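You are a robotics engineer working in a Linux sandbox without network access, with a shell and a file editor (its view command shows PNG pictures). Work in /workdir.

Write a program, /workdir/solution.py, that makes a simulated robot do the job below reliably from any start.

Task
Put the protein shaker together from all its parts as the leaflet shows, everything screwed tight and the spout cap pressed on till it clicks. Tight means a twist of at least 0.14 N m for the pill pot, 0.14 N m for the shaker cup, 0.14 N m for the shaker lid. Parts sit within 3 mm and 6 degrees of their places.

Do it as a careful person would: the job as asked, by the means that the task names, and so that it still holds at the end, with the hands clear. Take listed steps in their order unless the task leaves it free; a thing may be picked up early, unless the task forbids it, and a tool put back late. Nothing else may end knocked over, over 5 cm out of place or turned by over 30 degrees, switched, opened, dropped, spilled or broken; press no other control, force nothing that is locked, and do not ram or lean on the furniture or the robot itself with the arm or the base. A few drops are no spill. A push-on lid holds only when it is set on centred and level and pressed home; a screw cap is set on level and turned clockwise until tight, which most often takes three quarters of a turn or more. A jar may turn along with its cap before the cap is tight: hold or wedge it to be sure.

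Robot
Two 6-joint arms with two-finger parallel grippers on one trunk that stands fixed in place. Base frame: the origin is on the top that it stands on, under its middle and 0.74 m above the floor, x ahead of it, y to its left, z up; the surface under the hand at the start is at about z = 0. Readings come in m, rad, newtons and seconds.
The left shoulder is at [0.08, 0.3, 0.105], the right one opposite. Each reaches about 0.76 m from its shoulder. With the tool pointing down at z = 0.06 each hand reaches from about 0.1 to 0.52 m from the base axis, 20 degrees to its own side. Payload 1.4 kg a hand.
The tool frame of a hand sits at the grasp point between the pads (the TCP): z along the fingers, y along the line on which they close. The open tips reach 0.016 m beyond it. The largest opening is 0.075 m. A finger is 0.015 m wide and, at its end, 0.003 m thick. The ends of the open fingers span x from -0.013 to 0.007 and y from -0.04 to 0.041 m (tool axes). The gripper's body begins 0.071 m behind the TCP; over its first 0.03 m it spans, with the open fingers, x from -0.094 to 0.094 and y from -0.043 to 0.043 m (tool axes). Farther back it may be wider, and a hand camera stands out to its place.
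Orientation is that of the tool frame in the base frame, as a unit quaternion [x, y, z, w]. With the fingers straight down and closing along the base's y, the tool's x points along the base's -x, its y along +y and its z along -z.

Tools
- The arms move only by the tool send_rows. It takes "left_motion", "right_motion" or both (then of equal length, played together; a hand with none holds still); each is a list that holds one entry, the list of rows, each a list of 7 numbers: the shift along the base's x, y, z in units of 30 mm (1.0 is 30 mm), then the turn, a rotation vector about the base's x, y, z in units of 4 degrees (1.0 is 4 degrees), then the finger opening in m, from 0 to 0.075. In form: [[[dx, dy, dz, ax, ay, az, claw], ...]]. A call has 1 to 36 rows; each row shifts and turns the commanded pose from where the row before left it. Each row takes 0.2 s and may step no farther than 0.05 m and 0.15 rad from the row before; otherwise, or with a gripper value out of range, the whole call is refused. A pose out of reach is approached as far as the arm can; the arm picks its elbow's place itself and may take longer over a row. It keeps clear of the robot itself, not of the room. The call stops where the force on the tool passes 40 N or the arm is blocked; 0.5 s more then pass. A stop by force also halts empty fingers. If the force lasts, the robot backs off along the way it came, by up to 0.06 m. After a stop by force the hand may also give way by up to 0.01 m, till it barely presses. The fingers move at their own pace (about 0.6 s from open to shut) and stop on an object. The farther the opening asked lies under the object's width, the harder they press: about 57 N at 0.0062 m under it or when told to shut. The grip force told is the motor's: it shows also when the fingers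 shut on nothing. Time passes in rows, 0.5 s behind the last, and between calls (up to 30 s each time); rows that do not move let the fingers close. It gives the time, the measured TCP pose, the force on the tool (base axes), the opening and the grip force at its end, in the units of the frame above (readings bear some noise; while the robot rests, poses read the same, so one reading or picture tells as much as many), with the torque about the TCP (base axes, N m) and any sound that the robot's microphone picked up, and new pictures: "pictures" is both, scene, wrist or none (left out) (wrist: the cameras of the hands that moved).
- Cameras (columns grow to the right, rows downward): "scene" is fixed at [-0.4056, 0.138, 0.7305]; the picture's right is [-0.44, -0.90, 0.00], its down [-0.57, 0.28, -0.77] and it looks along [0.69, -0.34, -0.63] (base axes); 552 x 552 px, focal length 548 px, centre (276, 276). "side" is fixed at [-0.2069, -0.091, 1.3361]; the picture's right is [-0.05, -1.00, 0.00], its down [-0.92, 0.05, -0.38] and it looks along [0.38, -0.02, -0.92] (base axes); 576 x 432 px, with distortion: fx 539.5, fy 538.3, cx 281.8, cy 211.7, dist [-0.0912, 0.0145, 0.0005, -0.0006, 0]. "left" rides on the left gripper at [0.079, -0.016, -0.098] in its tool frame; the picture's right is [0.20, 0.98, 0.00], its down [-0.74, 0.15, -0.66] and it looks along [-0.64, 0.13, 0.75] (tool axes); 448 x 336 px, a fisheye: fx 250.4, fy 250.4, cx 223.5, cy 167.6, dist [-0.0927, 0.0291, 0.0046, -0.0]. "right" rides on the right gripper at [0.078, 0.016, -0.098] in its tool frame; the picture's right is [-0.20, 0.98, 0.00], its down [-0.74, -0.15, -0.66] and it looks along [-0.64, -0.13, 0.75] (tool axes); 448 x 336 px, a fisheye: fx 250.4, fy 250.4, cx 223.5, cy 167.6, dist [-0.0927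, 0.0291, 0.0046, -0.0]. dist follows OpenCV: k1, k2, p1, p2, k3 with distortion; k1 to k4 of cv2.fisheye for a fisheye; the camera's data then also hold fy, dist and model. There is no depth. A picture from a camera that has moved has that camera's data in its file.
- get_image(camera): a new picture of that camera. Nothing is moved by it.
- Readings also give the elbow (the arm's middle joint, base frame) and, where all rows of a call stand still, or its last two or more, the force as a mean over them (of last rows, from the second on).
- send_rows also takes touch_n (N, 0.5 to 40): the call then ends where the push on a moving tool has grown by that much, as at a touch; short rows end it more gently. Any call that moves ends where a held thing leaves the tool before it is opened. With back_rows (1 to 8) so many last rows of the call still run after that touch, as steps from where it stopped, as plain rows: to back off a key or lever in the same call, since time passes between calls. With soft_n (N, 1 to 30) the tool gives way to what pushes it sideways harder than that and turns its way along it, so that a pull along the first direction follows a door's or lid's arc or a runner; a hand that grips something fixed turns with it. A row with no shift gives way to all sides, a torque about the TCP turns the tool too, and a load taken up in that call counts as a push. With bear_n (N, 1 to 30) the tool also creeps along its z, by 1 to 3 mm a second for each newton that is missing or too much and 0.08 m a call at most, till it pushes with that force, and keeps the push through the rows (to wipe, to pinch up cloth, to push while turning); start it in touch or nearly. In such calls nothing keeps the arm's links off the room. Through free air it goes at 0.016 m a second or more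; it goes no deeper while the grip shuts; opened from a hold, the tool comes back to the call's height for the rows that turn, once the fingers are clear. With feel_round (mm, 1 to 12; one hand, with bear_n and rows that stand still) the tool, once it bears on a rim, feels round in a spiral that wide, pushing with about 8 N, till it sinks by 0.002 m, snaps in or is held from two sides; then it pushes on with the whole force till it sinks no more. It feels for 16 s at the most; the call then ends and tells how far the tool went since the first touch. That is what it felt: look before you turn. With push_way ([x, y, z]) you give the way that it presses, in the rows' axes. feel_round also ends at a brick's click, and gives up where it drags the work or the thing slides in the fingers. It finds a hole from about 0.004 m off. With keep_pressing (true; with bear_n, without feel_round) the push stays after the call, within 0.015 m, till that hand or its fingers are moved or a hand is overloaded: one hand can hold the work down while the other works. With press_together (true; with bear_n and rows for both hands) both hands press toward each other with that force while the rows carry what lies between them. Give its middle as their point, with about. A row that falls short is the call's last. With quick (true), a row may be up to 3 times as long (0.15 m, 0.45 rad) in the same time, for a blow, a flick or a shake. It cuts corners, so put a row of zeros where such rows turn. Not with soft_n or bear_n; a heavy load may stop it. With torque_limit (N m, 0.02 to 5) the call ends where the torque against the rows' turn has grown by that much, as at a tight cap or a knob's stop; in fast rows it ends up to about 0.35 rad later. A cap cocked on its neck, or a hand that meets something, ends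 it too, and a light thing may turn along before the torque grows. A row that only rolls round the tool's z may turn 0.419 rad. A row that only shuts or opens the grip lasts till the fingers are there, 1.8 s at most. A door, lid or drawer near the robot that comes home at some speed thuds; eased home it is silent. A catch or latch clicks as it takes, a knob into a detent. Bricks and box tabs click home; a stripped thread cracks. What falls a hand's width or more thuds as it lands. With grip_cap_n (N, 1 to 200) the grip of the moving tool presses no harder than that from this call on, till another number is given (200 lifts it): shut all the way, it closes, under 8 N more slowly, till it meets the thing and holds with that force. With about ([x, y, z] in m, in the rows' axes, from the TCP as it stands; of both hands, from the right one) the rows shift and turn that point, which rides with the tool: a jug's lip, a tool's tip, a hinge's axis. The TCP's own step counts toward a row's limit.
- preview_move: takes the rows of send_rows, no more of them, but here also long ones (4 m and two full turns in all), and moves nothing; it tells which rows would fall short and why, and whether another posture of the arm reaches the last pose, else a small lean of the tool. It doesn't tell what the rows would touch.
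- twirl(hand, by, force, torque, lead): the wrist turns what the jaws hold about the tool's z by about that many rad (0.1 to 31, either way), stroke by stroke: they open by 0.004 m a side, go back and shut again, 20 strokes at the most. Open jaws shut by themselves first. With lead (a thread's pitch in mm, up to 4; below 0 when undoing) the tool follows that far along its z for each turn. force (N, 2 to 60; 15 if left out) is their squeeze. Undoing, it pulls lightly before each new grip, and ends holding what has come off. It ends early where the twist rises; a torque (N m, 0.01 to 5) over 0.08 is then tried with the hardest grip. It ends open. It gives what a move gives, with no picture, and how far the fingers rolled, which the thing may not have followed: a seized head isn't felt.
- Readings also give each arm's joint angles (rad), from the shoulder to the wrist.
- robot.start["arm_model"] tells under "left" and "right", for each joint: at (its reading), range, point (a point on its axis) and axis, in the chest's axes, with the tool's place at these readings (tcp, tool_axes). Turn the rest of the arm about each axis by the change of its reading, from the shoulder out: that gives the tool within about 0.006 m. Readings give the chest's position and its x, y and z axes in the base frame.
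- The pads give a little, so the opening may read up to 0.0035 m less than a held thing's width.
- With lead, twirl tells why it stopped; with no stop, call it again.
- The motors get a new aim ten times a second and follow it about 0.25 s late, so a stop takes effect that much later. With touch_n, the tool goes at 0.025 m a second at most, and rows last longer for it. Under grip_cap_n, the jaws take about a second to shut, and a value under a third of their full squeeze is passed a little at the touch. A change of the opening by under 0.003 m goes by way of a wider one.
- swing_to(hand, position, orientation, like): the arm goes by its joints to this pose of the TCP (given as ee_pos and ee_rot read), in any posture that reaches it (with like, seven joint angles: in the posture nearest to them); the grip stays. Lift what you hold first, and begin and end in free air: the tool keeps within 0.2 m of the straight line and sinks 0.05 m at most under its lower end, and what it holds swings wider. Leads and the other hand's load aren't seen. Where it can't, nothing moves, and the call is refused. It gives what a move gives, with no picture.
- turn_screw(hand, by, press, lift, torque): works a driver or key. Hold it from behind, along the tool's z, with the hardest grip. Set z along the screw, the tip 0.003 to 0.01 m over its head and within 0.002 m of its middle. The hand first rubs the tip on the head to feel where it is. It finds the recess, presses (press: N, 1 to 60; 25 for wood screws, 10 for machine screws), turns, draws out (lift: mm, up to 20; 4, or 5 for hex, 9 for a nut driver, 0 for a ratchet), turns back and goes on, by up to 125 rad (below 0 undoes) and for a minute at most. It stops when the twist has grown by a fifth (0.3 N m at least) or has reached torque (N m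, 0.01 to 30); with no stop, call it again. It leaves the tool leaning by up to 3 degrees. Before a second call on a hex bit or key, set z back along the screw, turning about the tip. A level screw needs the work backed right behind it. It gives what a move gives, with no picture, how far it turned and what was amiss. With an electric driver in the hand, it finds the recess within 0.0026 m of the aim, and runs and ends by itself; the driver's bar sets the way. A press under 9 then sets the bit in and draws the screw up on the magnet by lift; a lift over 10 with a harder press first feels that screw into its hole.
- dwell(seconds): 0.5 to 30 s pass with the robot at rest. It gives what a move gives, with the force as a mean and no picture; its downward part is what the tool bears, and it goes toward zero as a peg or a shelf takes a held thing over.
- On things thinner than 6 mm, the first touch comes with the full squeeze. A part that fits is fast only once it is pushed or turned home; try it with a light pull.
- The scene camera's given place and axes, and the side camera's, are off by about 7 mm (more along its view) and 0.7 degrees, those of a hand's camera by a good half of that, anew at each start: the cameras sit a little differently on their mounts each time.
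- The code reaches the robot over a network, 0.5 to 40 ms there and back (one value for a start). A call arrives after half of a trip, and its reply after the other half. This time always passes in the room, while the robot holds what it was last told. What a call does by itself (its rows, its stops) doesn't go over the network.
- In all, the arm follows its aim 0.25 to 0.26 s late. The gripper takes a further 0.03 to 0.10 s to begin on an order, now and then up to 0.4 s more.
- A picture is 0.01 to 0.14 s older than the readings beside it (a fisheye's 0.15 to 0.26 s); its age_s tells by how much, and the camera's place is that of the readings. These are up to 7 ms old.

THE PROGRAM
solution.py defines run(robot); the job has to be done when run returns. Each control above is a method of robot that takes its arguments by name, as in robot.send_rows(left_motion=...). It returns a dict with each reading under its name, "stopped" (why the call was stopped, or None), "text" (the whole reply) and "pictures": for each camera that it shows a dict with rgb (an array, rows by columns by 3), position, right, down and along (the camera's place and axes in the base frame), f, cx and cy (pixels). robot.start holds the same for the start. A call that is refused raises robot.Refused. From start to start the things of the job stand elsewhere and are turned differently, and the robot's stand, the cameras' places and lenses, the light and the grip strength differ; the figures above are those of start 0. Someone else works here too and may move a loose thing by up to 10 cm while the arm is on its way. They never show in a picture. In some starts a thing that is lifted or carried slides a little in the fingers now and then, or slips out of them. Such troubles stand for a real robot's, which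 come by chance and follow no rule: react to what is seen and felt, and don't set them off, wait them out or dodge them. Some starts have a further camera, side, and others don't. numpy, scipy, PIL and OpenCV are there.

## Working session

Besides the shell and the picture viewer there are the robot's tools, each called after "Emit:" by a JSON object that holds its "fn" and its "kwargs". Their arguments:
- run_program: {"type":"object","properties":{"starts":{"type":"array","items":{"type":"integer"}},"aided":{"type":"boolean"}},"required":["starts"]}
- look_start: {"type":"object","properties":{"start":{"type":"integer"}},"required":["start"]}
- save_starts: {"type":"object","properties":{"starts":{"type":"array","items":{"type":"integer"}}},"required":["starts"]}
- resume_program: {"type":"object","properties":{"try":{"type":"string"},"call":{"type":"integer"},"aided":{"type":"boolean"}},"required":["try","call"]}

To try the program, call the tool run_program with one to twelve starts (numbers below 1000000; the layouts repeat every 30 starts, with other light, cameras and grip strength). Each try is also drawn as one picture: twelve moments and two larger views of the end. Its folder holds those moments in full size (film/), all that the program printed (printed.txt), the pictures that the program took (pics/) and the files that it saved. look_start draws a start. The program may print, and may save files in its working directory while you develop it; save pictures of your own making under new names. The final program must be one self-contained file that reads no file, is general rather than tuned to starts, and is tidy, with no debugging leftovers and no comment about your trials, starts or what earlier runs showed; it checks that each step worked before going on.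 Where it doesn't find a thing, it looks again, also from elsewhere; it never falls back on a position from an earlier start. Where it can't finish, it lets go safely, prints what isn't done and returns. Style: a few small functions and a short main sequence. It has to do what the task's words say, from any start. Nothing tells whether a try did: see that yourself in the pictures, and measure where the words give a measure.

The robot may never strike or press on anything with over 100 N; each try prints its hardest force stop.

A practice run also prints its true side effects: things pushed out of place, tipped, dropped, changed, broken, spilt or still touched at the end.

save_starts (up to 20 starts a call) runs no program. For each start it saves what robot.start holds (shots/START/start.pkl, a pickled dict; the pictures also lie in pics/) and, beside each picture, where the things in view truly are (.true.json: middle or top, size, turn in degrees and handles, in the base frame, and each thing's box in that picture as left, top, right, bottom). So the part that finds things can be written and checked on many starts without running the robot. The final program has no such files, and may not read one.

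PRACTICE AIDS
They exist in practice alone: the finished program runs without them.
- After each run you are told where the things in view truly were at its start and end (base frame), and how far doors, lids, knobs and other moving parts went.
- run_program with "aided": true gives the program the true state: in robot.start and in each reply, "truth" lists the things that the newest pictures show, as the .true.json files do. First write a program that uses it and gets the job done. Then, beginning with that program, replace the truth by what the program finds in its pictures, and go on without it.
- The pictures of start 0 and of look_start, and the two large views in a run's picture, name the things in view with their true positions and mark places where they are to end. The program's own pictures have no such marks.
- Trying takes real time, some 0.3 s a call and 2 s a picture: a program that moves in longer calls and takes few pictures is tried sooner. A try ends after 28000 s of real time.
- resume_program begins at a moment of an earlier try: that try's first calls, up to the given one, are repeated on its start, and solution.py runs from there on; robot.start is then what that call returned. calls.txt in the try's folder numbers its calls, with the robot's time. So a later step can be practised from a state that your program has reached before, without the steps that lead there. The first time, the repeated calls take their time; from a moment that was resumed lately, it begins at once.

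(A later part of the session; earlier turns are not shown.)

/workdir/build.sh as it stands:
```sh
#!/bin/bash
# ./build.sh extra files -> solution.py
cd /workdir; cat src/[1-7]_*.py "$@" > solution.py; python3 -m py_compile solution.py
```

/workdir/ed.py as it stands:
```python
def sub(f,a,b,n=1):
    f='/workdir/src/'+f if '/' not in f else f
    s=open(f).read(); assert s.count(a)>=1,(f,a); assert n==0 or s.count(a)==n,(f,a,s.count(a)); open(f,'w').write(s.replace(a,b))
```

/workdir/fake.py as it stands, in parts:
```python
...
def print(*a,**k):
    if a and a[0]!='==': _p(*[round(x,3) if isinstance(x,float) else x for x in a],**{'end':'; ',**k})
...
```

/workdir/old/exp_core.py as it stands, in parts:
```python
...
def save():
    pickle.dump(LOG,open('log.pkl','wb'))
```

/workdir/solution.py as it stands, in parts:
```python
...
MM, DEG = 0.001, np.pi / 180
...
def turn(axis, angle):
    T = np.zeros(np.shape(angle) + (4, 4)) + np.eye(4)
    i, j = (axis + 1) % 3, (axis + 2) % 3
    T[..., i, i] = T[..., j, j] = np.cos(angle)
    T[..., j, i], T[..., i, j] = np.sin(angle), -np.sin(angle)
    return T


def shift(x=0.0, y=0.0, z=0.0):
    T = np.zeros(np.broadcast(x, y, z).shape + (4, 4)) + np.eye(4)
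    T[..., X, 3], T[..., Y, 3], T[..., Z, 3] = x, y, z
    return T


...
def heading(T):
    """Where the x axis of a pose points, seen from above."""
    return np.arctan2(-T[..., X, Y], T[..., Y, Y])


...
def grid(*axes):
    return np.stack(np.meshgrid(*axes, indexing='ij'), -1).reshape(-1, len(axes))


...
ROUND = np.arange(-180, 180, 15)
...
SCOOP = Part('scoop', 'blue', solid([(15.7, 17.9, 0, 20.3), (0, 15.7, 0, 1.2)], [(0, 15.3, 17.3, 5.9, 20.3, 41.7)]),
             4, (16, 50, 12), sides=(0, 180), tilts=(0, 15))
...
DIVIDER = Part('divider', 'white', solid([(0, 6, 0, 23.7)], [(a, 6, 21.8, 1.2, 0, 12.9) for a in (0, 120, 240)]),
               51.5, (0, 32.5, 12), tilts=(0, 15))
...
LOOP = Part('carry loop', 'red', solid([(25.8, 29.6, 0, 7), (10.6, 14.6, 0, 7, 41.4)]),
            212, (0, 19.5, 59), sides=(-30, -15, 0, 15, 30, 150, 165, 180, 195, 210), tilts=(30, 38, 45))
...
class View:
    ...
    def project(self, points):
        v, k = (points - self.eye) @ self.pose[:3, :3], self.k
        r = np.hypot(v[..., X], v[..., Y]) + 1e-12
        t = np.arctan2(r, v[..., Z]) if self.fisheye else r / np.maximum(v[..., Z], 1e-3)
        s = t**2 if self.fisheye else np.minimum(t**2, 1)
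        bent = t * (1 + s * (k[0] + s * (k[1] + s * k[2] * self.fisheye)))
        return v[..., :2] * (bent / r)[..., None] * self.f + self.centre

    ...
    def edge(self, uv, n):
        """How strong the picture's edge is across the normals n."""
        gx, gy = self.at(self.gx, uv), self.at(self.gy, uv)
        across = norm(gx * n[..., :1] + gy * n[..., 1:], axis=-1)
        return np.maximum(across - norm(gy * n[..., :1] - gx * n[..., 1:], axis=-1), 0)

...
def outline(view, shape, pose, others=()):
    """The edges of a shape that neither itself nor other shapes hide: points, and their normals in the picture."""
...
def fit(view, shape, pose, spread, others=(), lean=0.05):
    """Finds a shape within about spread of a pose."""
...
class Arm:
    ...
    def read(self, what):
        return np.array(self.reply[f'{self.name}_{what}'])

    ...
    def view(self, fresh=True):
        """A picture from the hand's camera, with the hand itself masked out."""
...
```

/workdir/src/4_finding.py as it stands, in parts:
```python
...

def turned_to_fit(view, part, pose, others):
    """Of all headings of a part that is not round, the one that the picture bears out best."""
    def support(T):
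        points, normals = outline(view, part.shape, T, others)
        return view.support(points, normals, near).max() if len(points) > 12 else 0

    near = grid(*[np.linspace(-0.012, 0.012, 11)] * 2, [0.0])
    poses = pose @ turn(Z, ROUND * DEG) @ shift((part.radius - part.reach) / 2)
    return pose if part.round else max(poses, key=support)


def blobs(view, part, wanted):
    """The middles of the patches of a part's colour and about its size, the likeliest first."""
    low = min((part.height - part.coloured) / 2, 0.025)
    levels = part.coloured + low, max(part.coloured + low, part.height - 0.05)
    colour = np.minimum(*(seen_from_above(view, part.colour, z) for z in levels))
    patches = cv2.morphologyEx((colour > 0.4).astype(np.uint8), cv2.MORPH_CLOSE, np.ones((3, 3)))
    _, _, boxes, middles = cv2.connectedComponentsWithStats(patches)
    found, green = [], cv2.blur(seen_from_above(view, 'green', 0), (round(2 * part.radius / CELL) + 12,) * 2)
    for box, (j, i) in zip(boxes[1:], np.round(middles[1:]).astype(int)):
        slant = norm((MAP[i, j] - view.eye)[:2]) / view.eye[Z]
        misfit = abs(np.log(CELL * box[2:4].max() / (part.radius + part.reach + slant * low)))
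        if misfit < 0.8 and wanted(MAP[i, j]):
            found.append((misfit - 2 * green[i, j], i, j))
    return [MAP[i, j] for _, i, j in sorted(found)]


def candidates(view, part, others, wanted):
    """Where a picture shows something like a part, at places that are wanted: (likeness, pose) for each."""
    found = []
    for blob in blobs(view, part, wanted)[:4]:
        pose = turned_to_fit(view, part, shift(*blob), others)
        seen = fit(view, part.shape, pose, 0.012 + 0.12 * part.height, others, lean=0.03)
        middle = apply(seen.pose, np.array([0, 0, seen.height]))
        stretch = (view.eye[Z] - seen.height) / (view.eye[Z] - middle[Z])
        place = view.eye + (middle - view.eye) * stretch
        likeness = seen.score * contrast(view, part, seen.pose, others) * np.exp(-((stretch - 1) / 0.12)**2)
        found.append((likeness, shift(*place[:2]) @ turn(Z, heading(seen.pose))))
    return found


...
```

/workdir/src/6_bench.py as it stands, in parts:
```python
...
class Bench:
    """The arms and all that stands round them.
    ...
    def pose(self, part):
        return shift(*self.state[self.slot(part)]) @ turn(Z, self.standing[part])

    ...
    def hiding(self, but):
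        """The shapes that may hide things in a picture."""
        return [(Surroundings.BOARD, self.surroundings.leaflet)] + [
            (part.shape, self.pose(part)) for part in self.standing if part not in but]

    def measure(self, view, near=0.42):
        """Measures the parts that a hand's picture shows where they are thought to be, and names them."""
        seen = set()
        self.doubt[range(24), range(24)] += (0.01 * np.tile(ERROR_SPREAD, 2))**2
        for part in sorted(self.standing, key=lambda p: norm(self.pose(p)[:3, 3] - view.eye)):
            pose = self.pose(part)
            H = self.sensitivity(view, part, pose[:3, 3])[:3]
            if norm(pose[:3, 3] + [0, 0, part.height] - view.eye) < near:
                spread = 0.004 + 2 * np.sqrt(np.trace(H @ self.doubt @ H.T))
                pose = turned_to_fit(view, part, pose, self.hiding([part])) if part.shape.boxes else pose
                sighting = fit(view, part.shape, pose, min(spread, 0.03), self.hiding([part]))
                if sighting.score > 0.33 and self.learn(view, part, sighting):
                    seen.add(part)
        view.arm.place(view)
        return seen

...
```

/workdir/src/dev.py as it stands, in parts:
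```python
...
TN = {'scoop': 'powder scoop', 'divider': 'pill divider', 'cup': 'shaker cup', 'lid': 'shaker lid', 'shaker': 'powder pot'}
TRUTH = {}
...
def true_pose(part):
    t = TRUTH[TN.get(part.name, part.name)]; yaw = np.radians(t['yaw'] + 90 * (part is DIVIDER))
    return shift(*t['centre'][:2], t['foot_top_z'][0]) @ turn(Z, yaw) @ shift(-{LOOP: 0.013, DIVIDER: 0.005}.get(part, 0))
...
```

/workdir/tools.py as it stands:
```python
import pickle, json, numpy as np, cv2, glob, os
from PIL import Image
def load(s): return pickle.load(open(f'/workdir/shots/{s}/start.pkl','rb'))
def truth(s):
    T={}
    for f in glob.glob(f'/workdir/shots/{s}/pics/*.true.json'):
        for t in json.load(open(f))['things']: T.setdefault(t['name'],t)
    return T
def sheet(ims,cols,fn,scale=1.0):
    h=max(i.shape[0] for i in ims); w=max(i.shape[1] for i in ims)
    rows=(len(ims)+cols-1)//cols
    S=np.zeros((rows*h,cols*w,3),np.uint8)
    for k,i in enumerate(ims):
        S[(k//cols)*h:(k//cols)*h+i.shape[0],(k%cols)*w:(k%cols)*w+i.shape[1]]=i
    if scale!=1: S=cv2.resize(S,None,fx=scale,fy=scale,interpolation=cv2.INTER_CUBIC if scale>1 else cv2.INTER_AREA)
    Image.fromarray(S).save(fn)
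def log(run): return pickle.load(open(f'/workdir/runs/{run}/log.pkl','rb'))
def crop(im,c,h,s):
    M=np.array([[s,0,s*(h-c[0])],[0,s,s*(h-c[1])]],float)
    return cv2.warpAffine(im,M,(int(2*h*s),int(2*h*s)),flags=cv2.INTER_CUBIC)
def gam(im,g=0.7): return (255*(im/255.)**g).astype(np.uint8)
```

View /workdir/v/a.png

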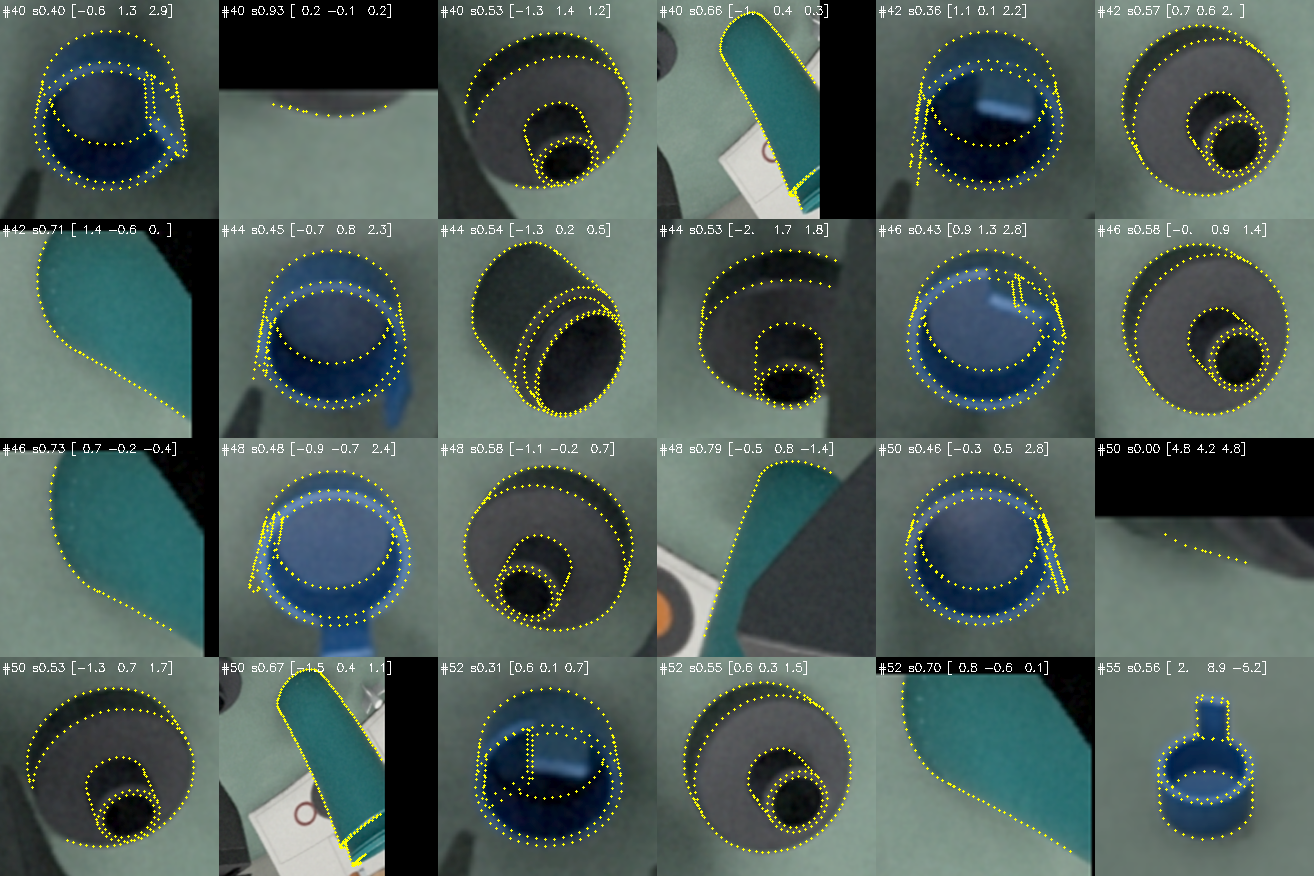

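```bash
cd /workdir && cat > t.py <<'E'
from ed import sub
s=open('src/4_finding.py').read()
def cut(s,a,b,new):
    i=s.index(a); j=s.index(b,i); return s[:i]+new+s[j:]
s=cut(s,'def turned_to_fit(','def blobs(','''def explained(view, shape, pose, others):
    """How much of the picture's edges a shape accounts for; lines that fall together count once."""
    points, normals = outline(view, shape, pose, others)
    if len(points) < 12:
        return -np.inf
    uv = view.project(points)
    e = view.edge(uv[:, None] + np.array([-0.7, 0, 0.7])[:, None] * normals[:, None], normals[:, None]).max(1)
    return ((e / (e + 6 * view.noise) - 0.25) / np.exp(-cdist(uv, uv, 'sqeuclidean') / 8).sum(1)).sum()


def fit_part(view, part, pose, spread, others, lean):
    """Finds a part within about spread of a pose, whichever way it is turned."""
    def support(T):
        points, normals = outline(view, part.shape, T, others)
        return view.support(points, normals, near).max() if len(points) > 12 else 0

    if part.round:
        return fit(view, part.shape, pose, spread, others, lean)
    near = grid(*[np.linspace(-1, 1, 11) * min(spread, 0.012)] * 2, [0.0])
    seen = fit(view, part.shape, max(pose @ turn(Z, ROUND * DEG), key=support), spread, others, lean)
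    best = max(seen.pose @ turn(Z, np.arange(0, 360, 6) * DEG), key=lambda T: explained(view, part.shape, T, others))
    return seen if np.allclose(best, seen.pose) else fit(view, part.shape, best, 0.004, others, lean / 2)


''')
s=s.replace("""        pose = turned_to_fit(view, part, shift(*blob), others)
        seen = fit(view, part.shape, pose, 0.012 + 0.12 * part.height, others, lean=0.03)
""","""        seen = fit_part(view, part, shift(*blob), 0.012 + 0.12 * part.height + (part.reach - part.radius) / 2, others, 0.03)
""")
open('src/4_finding.py','w').write(s)
sub('6_bench.py',"""                pose = turned_to_fit(view, part, pose, self.hiding([part])) if part.shape.boxes else pose
                sighting = fit(view, part.shape, pose, min(spread, 0.03), self.hiding([part]))
""","""                sighting = fit_part(view, part, pose, min(spread, 0.03), self.hiding([part]), 0.05)
""")
sub('4_finding.py',"min(spread, 0.012)","min(spread, 0.02)")
E
python3 t.py; ./build.sh src/dev.py; cat > hd.py <<'E'
# headings of the non-round parts in all close pictures of recorded runs
from tools import *
import sys
REPLAY=True
exec(open('solution.py').read())
for run in sys.argv[1:]:
    L=log(run); TRUTH.clear()
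    class R: start=L[0][2]
    b=Bench(R); out={SCOOP:[],DIVIDER:[],LOOP:[]}
    for n,kw,r in L[:60]:
        for t in r.get('truth') or []: TRUTH[t['name']]=t
        for a in b.arms:
            if a.name in (r.get('pictures') or {}) and n=='send_rows':
                a.reply=r; v=a.view(fresh=False)
                for p in out:
                    if TN.get(p.name,p.name) not in TRUTH: continue
                    T=true_pose(p)
                    if T[Z,3]>0.002 or norm(T[:3,3]-v.eye)>0.42: continue
                    s0=fit(v,p.shape,T,0.025)
                    if s0.score<0.33 or len(outline(v,p.shape,s0.pose)[0])<30: continue
                    s=fit_part(v,p,shift(0.003,0.002)@s0.pose@turn(Z,1),0.008,[],0.05)
                    if s.score>0.33:
                        per=120 if p is DIVIDER else 360
                        out[p].append(round((np.degrees(heading(s.pose)-heading(T))+per/2)%per-per/2))
    print(run,{p.name:o for p,o in out.items()})
E
time python3 hd.py 025_start17 024_start3 021_start4 020_start0
```

```text
025_start17 {'scoop': [0, 0, 0, 0, 4, 5, -14, 1, 1, 3, 1, -2, 1, 0, -1, -1, -1], 'divider': [0], 'carry loop': [1, 1, 1, 2, 24, 1, 1, 1, 1, 1, 1, 4, 1]}
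024_start3 {'scoop': [-5, -4, -7, -4, 4, 2, 2, 0, 5, -7], 'divider': [-6, -1, 1, 6, -5], 'carry loop': [3, 3]}
021_start4 {'scoop': [-3, -3, -6, -2, -5, -3, -4, -4], 'divider': [-3, -1, 3, -3, -4], 'carry loop': [-3, -4, -4, -4, -4, -4, -3, -4, -4, -4, -4, -4, -4]}
020_start0 {'scoop': [2, -8, -2, 3, -1, -1, -3, -4, 3, -3], 'divider': [-2, 3, -2, -4], 'carry loop': [1, 1, 0, 0, -3, -2, -1]}
real	0m28.077s
user	0m27.601s
sys	0m0.930s
```

Emit:
{"fn": "run_program", "kwargs": {"starts": [17], "aided": true}}

```text
start 17: the program ran to its end; ended at 1030 s after 624 calls; force stops 0; side effects: none; picture: runs/026_start17/film.png
truly, at the start (base frame, m): powder pot middle [0.256, 0.309, 0.025], turned 6.0 degrees; powder scoop middle [0.206, 0.152, 0.022], turned 54.0 degrees; pill divider middle [0.467, 0.242, 0.012], turned 100.0 degrees; carry loop middle [0.148, 0.015, 0.004], turned 165.0 degrees; mixing grid middle [0.433, 0.314, 0.01], turned 85.0 degrees; pill pot middle [0.293, 0.515, 0.019], turned 97.0 degrees; shaker cup middle [0.391, 0.178, 0.081], turned 142.0 degrees; shaker lid middle [0.295, 0.13, 0.016], turned -35.0 degrees; spout cap middle [0.345, 0.003, 0.01], turned 88.0 degrees; pink day pod middle [0.408, -0.295, 0.014], turned -87.0 degrees; blue day pod middle [0.408, -0.225, 0.014], turned -84.0 degrees; purple day pod middle [0.326, -0.295, 0.014], turned -92.0 degrees; orange day pod middle [0.49, -0.26, 0.014], turned -95.0 degrees; green day pod middle [0.326, -0.225, 0.014], turned -93.0 degrees; yellow day pod middle [0.244, -0.295, 0.014], turned -88.0 degrees; red day pod middle [0.244, -0.225, 0.014], turned -86.0 degrees
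truly, at the end (base frame, m): powder pot middle [0.209, 0.124, 0.025], turned 94.0 degrees; powder scoop middle [0.21, 0.122, 0.026], turned -77.0 degrees; pill divider middle [0.207, 0.119, 0.065], turned 163.0 degrees; carry loop middle [0.196, 0.127, 0.218], turned 164.0 degrees; mixing grid middle [0.209, 0.124, 0.234], turned 40.0 degrees; pill pot middle [0.209, 0.124, 0.059], turned -37.0 degrees; shaker cup middle [0.209, 0.124, 0.151], turned -28.0 degrees; shaker lid middle [0.209, 0.124, 0.239], turned -157.0 degrees; spout cap middle [0.209, 0.124, 0.249], turned 148.0 degrees; yellow day pod middle [0.244, -0.295, 0.014], turned -88.0 degrees; purple day pod middle [0.326, -0.295, 0.014], turned -92.0 degrees; red day pod middle [0.244, -0.225, 0.014], turned -86.0 degrees; pill caddy middle [0.288, -0.5, 0.009], turned -90.0 degrees; green day pod middle [0.326, -0.225, 0.014], turned -93.0 degrees; caddy handle middle [0.414, -0.5, 0.032], turned -90.0 degrees; pink day pod middle [0.408, -0.295, 0.014], turned -87.0 degrees
274.9999999999999 20.297226734219453
   #552 l stop [0. 0. 0.] lag [0. 0. 0.] Fz -0.4 Tz -0.16 w 0.0218 true [1. 1. 2.] tilt 1 1 yaw -157.0 -28.0
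        l eye s 0.26 0.42 [ 0.6 -0.8 -1.5]
        r eye s 0.39 0.57 [-0.3  0.5  2.6]
   #558 l seated sd [0.6 0.4 0.6] [-1.  -0.1  0.3] lag [-0.8  0.  -0.5] Fz -2.1 Tz -0.03 w 0.0357 true [0. 0. 2.] tilt 0 0 yaw -157.0 -28.0
== spout cap
watch [75. 55.] 0.23 worth 4.3 room 0.042 clear 0.018
        l eye s 0.36 0.63 [ 3.7  0.3 31.3]
        r eye s 0.34 0.36 [ 2.4 -7.4 30.7]
   #576 l sd [0.5 0.5 0.3] [ 4.8 -0.6 31. ] lag [0.6 1.  0.4] Fz 2.3 Tz 0.02 w 0.0285 true [ 4.  0. 31.] tilt 1 0 yaw 148.0 -157.0
        l eye s 0.39 0.54 [-1.4  1.6 25.4]
        r eye s 0.33 0.40 [-2.6 -6.1 24.8]
   #581 l sd [0.4 0.4 0.3] [-0.3  0.8 25.1] lag [-0.1 -0.3 -0.3] Fz 2.2 Tz 0.01 w 0.0285 true [ 0.  1. 25.] tilt 1 0 yaw 147.0 -157.0
        l eye s 0.40 0.55 [-0.8  1.1 20. ]
        r eye s 0.33 0.31 [-1.3 -4.8 19.6]
   #588 l sd [0.4 0.4 0.3] [ 0.4  0.2 19.6] lag [ 0.5 -0.2  0.2] Fz 0.6 Tz -0.01 w 0.0285 true [ 0.  0. 20.] tilt 1 0 yaw 147.0 -157.0
        l eye s 0.38 0.52 [-1.7  0.6 13.8]
        r eye s 0.37 0.26 [-1.9 -5.9 13.9]
   #599 l sd [0.5 0.4 0.3] [-0.2 -0.5 13.4] lag [ 0.2 -0.2  0.3] Fz 1.7 Tz -0.03 w 0.0285 true [ 0.  0. 14.] tilt 1 0 yaw 147.0 -157.0
   #605 l lowered [0. 0. 4.] lag [ 0.6 -0.5  0.9] Fz -0.8 Tz -0.03 w 0.0285 true [ 0. -1.  5.] tilt 1 0 yaw 147.0 -157.0
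        l eye s 0.40 0.50 [-1.6  1.4  3. ]
        r eye s 0.31 0.25 [-1.  -1.7  2.7]
   #608 l sd [0.5 0.4 0.3] [-0.4  0.6  2.5] lag [ 12.1 -10.8  12.3] Fz 9.6 Tz 0.05 w 0.0285 true [-1.  0.  3.] tilt 1 0 yaw 148.0 -157.0
   #609 TEXT heard: snap
        l eye s 0.41 0.42 [-4.5  3.8  3.7]
        r eye s 0.31 0.22 [-0.3  0.6  3.7]
   #611 l sd [0.5 0.5 0.4] [-1.1  1.2  2.4] lag [ 22.3 -21.1  18.6] Fz 10.4 Tz 0.02 w 0.0285 true [0. 0. 2.] tilt 1 1 yaw 148.0 -157.0
        r eye s 0.31 0.25 [1.7 8.8 1.8]
   #614 l sd [1.9 4.8 0.6] [1.3 7.6 1.7] lag [ 33.2 -32.7  23.9] Fz 17.2 Tz 0.07 w 0.0285 true [0. 0. 3.] tilt 0 0 yaw 148.0 -157.0
        r eye s 0.31 0.23 [ 3.3  8.1 -3.5]
   #617 l sd [1.9 5.  2.7] [ 2.9  7.3 -3.8] lag [ 44.7 -44.8  29.6] Fz 27.3 Tz 0.05 w 0.0285 true [0. 0. 3.] tilt 1 1 yaw 148.0 -157.0
        l eye s 0.38 0.53 [-0.4  0.3  2. ]
        r eye s 0.33 0.35 [-1.  -4.6  3.9]
   #622 l seated sd [0.4 0.4 0.4] [-0.3  0.2  2.6] lag [ 2.1 -1.5  0.8] Fz -2.3 Tz 0.04 w 0.0445 true [0. 0. 2.] tilt 0 0 yaw 148.0 -157.0
calls 625 cpu 72
```

```bash
cd /workdir
cp solution.py old/sol_026.py; mkdir -p old/src026 && cp src/*.py old/src026/; grep -v 'eye s' runs/026_start17/printed.txt | sed 's/ lag \[[^]]*\]//; s/  */ /g' | cut -c1-150 | head -130
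```

```text
== scoop
watch [105. 42.] 0.23 worth 4.3 room 0.023 clear 0.036
 #53 l sd [0.4 0.4 0.4] [ 0.1 1. 61.6] Fz -0.9 Tz -0.02 w 0.0107 true [ 0. 1. 60.] tilt 0 0 yaw -165.0 6.0
 #61 l sd [0.3 0.4 0.4] [ 1.8 0.6 51.5] Fz 0.2 Tz -0.02 w 0.0107 true [ 1. 0. 51.] tilt 0 0 yaw -164.0 6.0
 #68 l sd [0.3 0.4 0.4] [-0. -0.1 48.3] Fz -0.1 Tz 0.0 w 0.0107 true [-1. -1. 47.] tilt 0 0 yaw -164.0 6.0
 #78 l sd [0.4 0.3 0.5] [-0.5 -0.1 39.4] Fz 0.2 Tz -0.02 w 0.0107 true [-1. -1. 38.] tilt 0 0 yaw -164.0 6.0
 #83 l lowered [ 0. 0. 15.] Fz -0.2 Tz -0.03 w 0.0107 true [-1. -1. 13.] tilt 0 0 yaw -164.0 6.0
 #87 l seated sd [1.6 0.9 3.8] [-0.8 -0.3 1.8] Fz -1.2 Tz 0.0 w 0.0197 true [-1. -1. 0.] tilt 0 0 yaw -164.0 6.0
== pill pot
stroke 0.06 [ 78.3 -71.7] post -19.863722405043585
watch [90. 42.] 0.23 worth 3.0 room 0.031 clear 0.006
 #103 l sd [0.4 0.4 0.4] [ 0.2 1.1 24. ] Fz -1.6 Tz -0.06 w 0.0568 true [ 0. 1. 24.] tilt 0 0 yaw 55.0 6.0
 #109 l sd [0.4 0.4 0.5] [ 0.4 -0.6 16.5] Fz 0.0 Tz 0.0 w 0.0568 true [ 0. -1. 16.] tilt 0 0 yaw 55.0 6.0
 #114 l sd [0.4 0.4 0.5] [-0.4 -0.7 10.7] Fz -0.1 Tz -0.02 w 0.0568 true [ 0. -1. 11.] tilt 0 0 yaw 55.0 6.0
 #120 l sd [0.4 0.4 0.6] [ 0.2 0.4 10. ] Fz 0.6 Tz 0.01 w 0.0568 true [ 0. 0. 12.] tilt 0 0 yaw 55.0 6.0
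 #124 l sd [0.4 0.4 0.5] [ 0.2 -1. 6.3] Fz 1.1 Tz 0.03 w 0.0568 true [0. 0. 6.] tilt 0 0 yaw 55.0 6.0
 #125 l lowered [0. 0. 4.5] Fz 0.5 Tz -0.02 w 0.0568 true [0. 0. 6.] tilt 0 0 yaw 55.0 6.0
 #127 l stroke [0. 0. 0.] Fz 9.2 Tz 0.07 w 0.0568 true [-1. 0. 4.] tilt 0 0 yaw -19.0 0.0
 #133 l stroke [0. 0. 0.] Fz 13.3 Tz 0.02 w 0.0563 true [0. 0. 3.] tilt 1 0 yaw -169.0 -5.0
 #139 l stroke [0. 0. 0.] Fz 13.9 Tz 0.02 w 0.057 true [0. 0. 1.] tilt 0 0 yaw 41.0 -7.0
 #144 l stroke [0. 0. 0.] Fz 13.0 Tz 0.04 w 0.0566 true [0. 0. 1.] tilt 0 0 yaw -63.0 -9.0
== pill pot
aloft 0.005729576802735371 [300. 150. 95.] 62.434856651094506 [83.2 3.2]
site 0.23781442493467267 [210. 120.]
 #155 l stroke [0. 0. 0.] Fz -2.5 Tz 0.04 w 0.0566 true [0. 0. 1.] tilt 0 0 yaw -32.0 59.0
 #160 TEXT stopped in row 13 (left hand): the torque grew by the amount asked; the commanded pose is now the measured one
STOP the left arm stopped: stopped in row 13 (left hand): the torque grew by the amount asked; the commanded pose is now the measured one left 500.000
 #160 l stop [0. 0. 0.] Fz 1.1 Tz -0.04 w 0.0566 true [0. 0. 0.] tilt 1 1 yaw 7.0 137.0
== divider
watch [75. 55.] 0.23 worth 4.3 room 0.027 clear 0.022
 #186 l sd [0.4 0.4 0.4] [-0.4 -0.1 40.1] Fz 0.9 Tz 0.03 w 0.0102 true [-1.6 -0.6 41.5] tilt 0 0 yaw 119.0 -81.0
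 #194 l sd [1.5 1.1 1.9] [-0.5 -0. 33.5] Fz 0.3 Tz -0.05 w 0.0102 true [-1.6 0.4 34.5] tilt 1 0 yaw 119.0 -81.0
 #202 l sd [1.5 1. 1.9] [-0.9 0.1 28.9] Fz 0.0 Tz -0.02 w 0.0102 true [-1.6 0.4 29.5] tilt 1 0 yaw 119.0 -81.0
 #210 l sd [0.4 0.4 0.4] [ 0.1 -0.3 28.5] Fz 0.8 Tz 0.03 w 0.0102 true [-0.6 -0.6 29.5] tilt 1 0 yaw 119.0 -81.0
 #222 l sd [0.4 0.4 0.5] [-0.4 0.6 22.9] Fz 0.5 Tz -0.02 w 0.0102 true [-0.6 -0.6 22.5] tilt 0 0 yaw 119.0 -81.0
 #225 l lowered [0. 0. 0.] Fz 0.8 Tz -0.03 w 0.0102 true [0.4 0.4 1.5] tilt 0 0 yaw 119.0 -81.0
 #229 l seated sd [1.9 1.4 3.3] [ 1.4 -0.3 -1.3] Fz -1.6 Tz -0.02 w 0.0202 true [0.4 0.4 1.5] tilt 0 0 yaw 119.0 -81.0
== cup
stroke 0.05 [ 0.7 -99.3] post -19.428146037152214
watch [60. 55.] 0.19 worth 5.3 room 0.028 clear 0.112
 #245 l sd [2. 2.6 0.7] [-0.4 3.4 24.5] Fz -1.1 Tz 0.03 w 0.0571 true [-1. 0. 25.] tilt 0 0 yaw 108.0 -81.0
 #253 l sd [0.7 0.7 0.4] [-0.9 -2.1 17.1] Fz 0.2 Tz 0.0 w 0.0571 true [-1. -3. 18.] tilt 0 0 yaw 107.0 -81.0
 #257 l sd [2. 2.5 0.5] [ 2.9 3.5 12.8] Fz -0.1 Tz 0.02 w 0.0571 true [ 0. -1. 14.] tilt 0 0 yaw 108.0 -81.0
 #265 l sd [0.6 0.7 0.4] [-3.5 -3.3 11.3] Fz 1.2 Tz 0.0 w 0.0571 true [-3. -4. 13.] tilt 0 0 yaw 107.0 -81.0
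 #273 l sd [2. 2.5 0.5] [ 4.8 4.2 13.3] Fz -2.5 Tz 0.05 w 0.0571 true [ 1. -1. 14.] tilt 0 0 yaw 108.0 -81.0
 #279 l sd [0.6 0.7 0.4] [-3.8 -3.4 11.3] Fz -2.2 Tz -0.01 w 0.0571 true [-4. -5. 13.] tilt 0 0 yaw 107.0 -81.0
 #292 l sd [0.7 0.7 0.5] [0.1 0.6 5.7] Fz 2.9 Tz -0.02 w 0.0571 true [ 1. -1. 6.] tilt 0 0 yaw 107.0 -81.0
 #293 l lowered [0. 0. 4.5] Fz 3.4 Tz -0.01 w 0.0571 true [ 1. -1. 6.] tilt 0 0 yaw 107.0 -81.0
 #295 l stroke [0. 0. 0.] Fz 7.8 Tz 0.01 w 0.0571 true [ 0. -1. 5.] tilt 0 0 yaw 58.0 -83.0
 #300 l stroke [0. 0. 0.] Fz 10.4 Tz 0.03 w 0.0565 true [-4. -1. 4.] tilt 2 2 yaw -44.0 -103.0
 #305 l stroke [0. 0. 0.] Fz 8.2 Tz 0.07 w 0.0573 true [-1. -2. 4.] tilt 1 1 yaw -143.0 -110.0
 #310 l stroke [0. 0. 0.] Fz 12.3 Tz 0.04 w 0.0566 true [0. 0. 3.] tilt 0 0 yaw 117.0 -121.0
 #315 l stroke [0. 0. 0.] Fz 8.2 Tz 0.08 w 0.0571 true [-1. 0. 2.] tilt 0 0 yaw 18.0 -123.0
 #320 l stroke [0. 0. 0.] Fz 10.3 Tz 0.08 w 0.057 true [-1. -1. 2.] tilt 1 1 yaw -11.0 -124.0
== cup
aloft 0.0361013714745042 [270. 60. 60.] 60.25950681372784 [-23.3 -73.3]
site 0.19741786140131298 [210. 120.]
 #330 l stroke [0. 0. 0.] Fz -5.1 Tz 0.03 w 0.057 true [ 0. -1. 0.] tilt 1 1 yaw -144.0 -13.0
 #335 l stroke [0. 0. 0.] Fz -3.9 Tz 0.06 w 0.057 true [ 0. -1. 0.] tilt 1 1 yaw -95.0 36.0
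 #340 TEXT stopped in row 12 (left hand): the torque grew by the amount asked; the commanded pose is now the measured one
STOP the left arm stopped: stopped in row 12 (left hand): the torque grew by the amount asked; the commanded pose is now the measured one left 465.0 3
 #340 l stop [0. 0. 0.] Fz 1.3 Tz -0.04 w 0.057 true [0. 0. 0.] tilt 1 1 yaw -47.0 84.0
== carry loop
 #358 SLID [-2.1 -2.9 0.4] [ 0. -0. -0.] lean 0.4 score 0.39
watch [75. 55.] 0.23 worth 4.3 room 0.046 clear 0.017
 #368 l sd [0.5 0.5 0.3] [ 0.1 -0.8 32.5] Fz 1.2 Tz -0.01 w 0.0566 true [ 0.6 -1.1 33. ] tilt 0 0 yaw 166.0 -27.0
 #372 l sd [0.5 0.5 0.3] [-0.7 -0.4 25. ] Fz -2.2 Tz 0.0 w 0.0566 true [-1.4 -0.1 26. ] tilt 0 0 yaw 166.0 -27.0
 #376 l sd [0.5 0.5 0.3] [ 0.2 0.7 21.3] Fz 2.3 Tz 0.03 w 0.0566 true [ 0.6 0.9 22. ] tilt 0 0 yaw 166.0 -27.0
 #383 l sd [0.5 0.5 0.3] [ 2.1 -1.2 21. ] Fz -1.8 Tz 0.04 w 0.0566 true [ 0.6 -0.1 22. ] tilt 0 0 yaw 166.0 -27.0
 #391 l sd [0.5 0.5 0.3] [ 1.6 -0.6 21.7] Fz -2.5 Tz -0.02 w 0.0566 true [-0.4 1.9 23. ] tilt 0 0 yaw 166.0 -27.0
 #399 l sd [0.5 0.5 0.3] [-2.6 2.1 21. ] Fz 1.6 Tz 0.04 w 0.0566 true [-2.4 2.9 21. ] tilt 0 0 yaw 166.0 -27.0
 #409 l sd [0.6 0.5 0.3] [ 1.1 -0.7 11.2] Fz 1.4 Tz 0.02 w 0.0566 true [ 0.6 -0.1 12. ] tilt 0 0 yaw 166.0 -27.0
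 #414 l lowered [0. 0. 0.] Fz 1.7 Tz 0.03 w 0.0566 true [ 0.6 -0.1 1. ] tilt 1 0 yaw 166.0 -27.0
 #418 l seated sd [0.5 0.4 0.3] [ 1.1 -0.6 1. ] Fz -1.6 Tz -0.02 w 0.0667 true [ 0.6 -0.1 1. ] tilt 0 0 yaw 166.0 -27.0
== mixing grid
watch [75. 55.] 0.23 worth 4.3 room 0.049 clear 0.017
 #436 l sd [0.5 0.4 0.3] [ 0.9 -1.6 24.7] Fz -3.0 Tz -0.01 w 0.0106 true [ 1. -1. 25.6] tilt 0 0 yaw 40.0 -27.0
 #444 l sd [0.5 0.4 0.3] [-0.1 0.1 15.6] Fz -0.7 Tz 0.01 w 0.0106 true [ 0. 0. 16.6] tilt 0 0 yaw 40.0 -27.0
 #451 l sd [0.5 0.4 0.3] [ 0.3 0. 12. ] Fz -0.8 Tz -0.02 w 0.0106 true [ 1. 0. 12.6] tilt 0 0 yaw 40.0 -27.0
 #460 l sd [1.8 1.3 1. ] [ 0.2 -0.3 4.3] Fz 2.1 Tz 0.01 w 0.0106 true [1. 0. 4.6] tilt 0 0 yaw 40.0 -27.0
 #464 l lowered [0. 0. 0.] Fz 2.4 Tz -0.01 w 0.0106 true [1. 0. 1.6] tilt 0 0 yaw 40.0 -27.0
 #468 l seated sd [0.5 0.4 0.4] [-0.3 0.2 1.3] Fz -1.8 Tz -0.02 w 0.0195 true [0. 0. 1.6] tilt 0 0 yaw 40.0 -27.0
== lid
stroke 0.044 [-13.3 -83.3] post 71.27551748106704
watch [90. 55.] 0.19 worth 4.5 room 0.026 clear 0.025
 #482 l sd [0.5 0.6 0.3] [ 2.3 -1.3 35.1] Fz -1.3 Tz -0.02 w 0.0214 true [ 1. -1. 36.] tilt 0 0 yaw 22.0 -27.0
 #490 l sd [0.5 0.5 0.3] [-0.1 0.6 26.4] Fz -2.4 Tz 0.0 w 0.0214 true [ 0. 1. 27.] tilt 0 0 yaw 22.0 -27.0
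 #497 l sd [0.5 0.5 0.3] [-0.3 -0.5 23. ] Fz 1.7 Tz 0.01 w 0.0214 true [-1. 0. 24.] tilt 0 0 yaw 22.0 -27.0
 #504 l sd [0.4 0.5 0.3] [ 0.7 1. 14.9] Fz 1.2 Tz -0.02 w 0.0214 true [ 0. 1. 16.] tilt 0 0 yaw 22.0 -27.0
 #506 l lowered [0. 0. 4.5] Fz -0.3 Tz -0.01 w 0.0213 true [0. 1. 6.] tilt 0 0 yaw 22.0 -27.0
 #512 l stroke [0. 0. 0.] Fz 3.7 Tz 0.03 w 0.0213 true [0. 0. 6.] tilt 0 0 yaw -12.0 -28.0
 #517 l stroke [0. 0. 0.] Fz 3.8 Tz 0.09 w 0.0218 true [0. 0. 5.] tilt 0 0 yaw -81.0 -27.0
 #522 l stroke [0. 0. 0.] Fz 2.5 Tz 0.07 w 0.0214 true [0. 0. 5.] tilt 0 0 yaw -151.0 -28.0
 #527 l stroke [0. 0. 0.] Fz 1.0 Tz 0.07 w 0.0213 true [0. 0. 4.] tilt 0 0 yaw 140.0 -28.0
 #532 l stroke [0. 0. 0.] Fz 4.5 Tz 0.11 w 0.0218 true [0. 0. 4.] tilt 0 0 yaw 71.0 -28.0
 #537 l stroke [0. 0. 0.] Fz 1.9 Tz 0.06 w 0.0216 true [1. 0. 3.] tilt 0 0 yaw 1.0 -28.0
 #542 l stroke [0. 0. 0.] Fz -0.3 Tz 0.05 w 0.0213 true [0. 1. 3.] tilt 0 0 yaw -68.0 -28.0
 #547 l stroke [0. 0. 0.] Fz -0.2 Tz 0.12 w 0.0218 true [0. 0. 2.] tilt 0 0 yaw -137.0 -28.0
 #552 TEXT stopped in row 8 (left hand): the torque grew by the amount asked; the commanded pose is now the measured one
STOP the left arm stopped: stopped in row 8 (left hand): the torque grew by the amount asked; the commanded pose is now the measured one left 274.9999
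 #552 l stop [0. 0. 0.] Fz -0.4 Tz -0.16 w 0.0218 true [1. 1. 2.] tilt 1 1 yaw -157.0 -28.0
 #558 l seated sd [0.6 0.4 0.6] [-1. -0.1 0.3] Fz -2.1 Tz -0.03 w 0.0357 true [0. 0. 2.] tilt 0 0 yaw -157.0 -28.0
== spout cap
watch [75. 55.] 0.23 worth 4.3 room 0.042 clear 0.018
 #576 l sd [0.5 0.5 0.3] [ 4.8 -0.6 31. ] Fz 2.3 Tz 0.02 w 0.0285 true [ 4. 0. 31.] tilt 1 0 yaw 148.0 -157.0
 #581 l sd [0.4 0.4 0.3] [-0.3 0.8 25.1] Fz 2.2 Tz 0.01 w 0.0285 true [ 0. 1. 25.] tilt 1 0 yaw 147.0 -157.0
 #588 l sd [0.4 0.4 0.3] [ 0.4 0.2 19.6] Fz 0.6 Tz -0.01 w 0.0285 true [ 0. 0. 20.] tilt 1 0 yaw 147.0 -157.0
 #599 l sd [0.5 0.4 0.3] [-0.2 -0.5 13.4] Fz 1.7 Tz -0.03 w 0.0285 true [ 0. 0. 14.] tilt 1 0 yaw 147.0 -157.0
 #605 l lowered [0. 0. 4.] Fz -0.8 Tz -0.03 w 0.0285 true [ 0. -1. 5.] tilt 1 0 yaw 147.0 -157.0
 #608 l sd [0.5 0.4 0.3] [-0.4 0.6 2.5] Fz 9.6 Tz 0.05 w 0.0285 true [-1. 0. 3.] tilt 1 0 yaw 148.0 -157.0
 #609 TEXT heard: snap
 #611 l sd [0.5 0.5 0.4] [-1.1 1.2 2.4] Fz 10.4 Tz 0.02 w 0.0285 true [0. 0. 2.] tilt 1 1 yaw 148.0 -157.0
 #614 l sd [1.9 4.8 0.6] [1.3 7.6 1.7] Fz 17.2 Tz 0.07 w 0.0285 true [0. 0. 3.] tilt 0 0 yaw 148.0 -157.0
 #617 l sd [1.9 5. 2.7] [ 2.9 7.3 -3.8] Fz 27.3 Tz 0.05 w 0.0285 true [0. 0. 3.] tilt 1 1 yaw 148.0 -157.0
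 #622 l seated sd [0.4 0.4 0.4] [-0.3 0.2 2.6] Fz -2.3 Tz 0.04 w 0.0445 true [0. 0. 2.] tilt 0 0 yaw 148.0 -157.0
calls 625 cpu 72
```

```bash
cd /workdir && python3 -c "
from tools import *
im=np.array(Image.open('runs/026_start17/film.png').convert('RGB')); Image.fromarray(im[600:]).save('v/b.png')
L=log('026_start17')
for t in L[-1][2].get('truth') or L[-3][2]['truth']: print(t['name'],t['centre'],t['foot_top_z'],t['tilt'])
"
```

```text
powder pot [0.209, 0.124, 0.025] [0.0, 0.049] 0
powder scoop [0.21, 0.122, 0.026] [0.004, 0.047] 0
pill divider [0.207, 0.119, 0.065] [0.053, 0.077] 0
carry loop [0.196, 0.127, 0.218] [0.214, 0.222] 0
mixing grid [0.209, 0.124, 0.234] [0.224, 0.244] 0
pill pot [0.209, 0.124, 0.059] [0.04, 0.078] 0
shaker cup [0.209, 0.124, 0.151] [0.069, 0.232] 0
shaker lid [0.209, 0.124, 0.239] [0.223, 0.255] 0
spout cap [0.209, 0.124, 0.249] [0.239, 0.259] 0
yellow day pod [0.244, -0.295, 0.014] [0.0, 0.028] 0
purple day pod [0.326, -0.295, 0.014] [0.0, 0.028] 0
red day pod [0.244, -0.225, 0.014] [0.0, 0.028] 0
pill caddy [0.288, -0.5, 0.009] [0.0, 0.017] 0
green day pod [0.326, -0.225, 0.014] [0.0, 0.028] 0
caddy handle [0.414, -0.5, 0.032] [0.0, 0.064] 0
pink day pod [0.408, -0.295, 0.014] [0.0, 0.028] 0
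```

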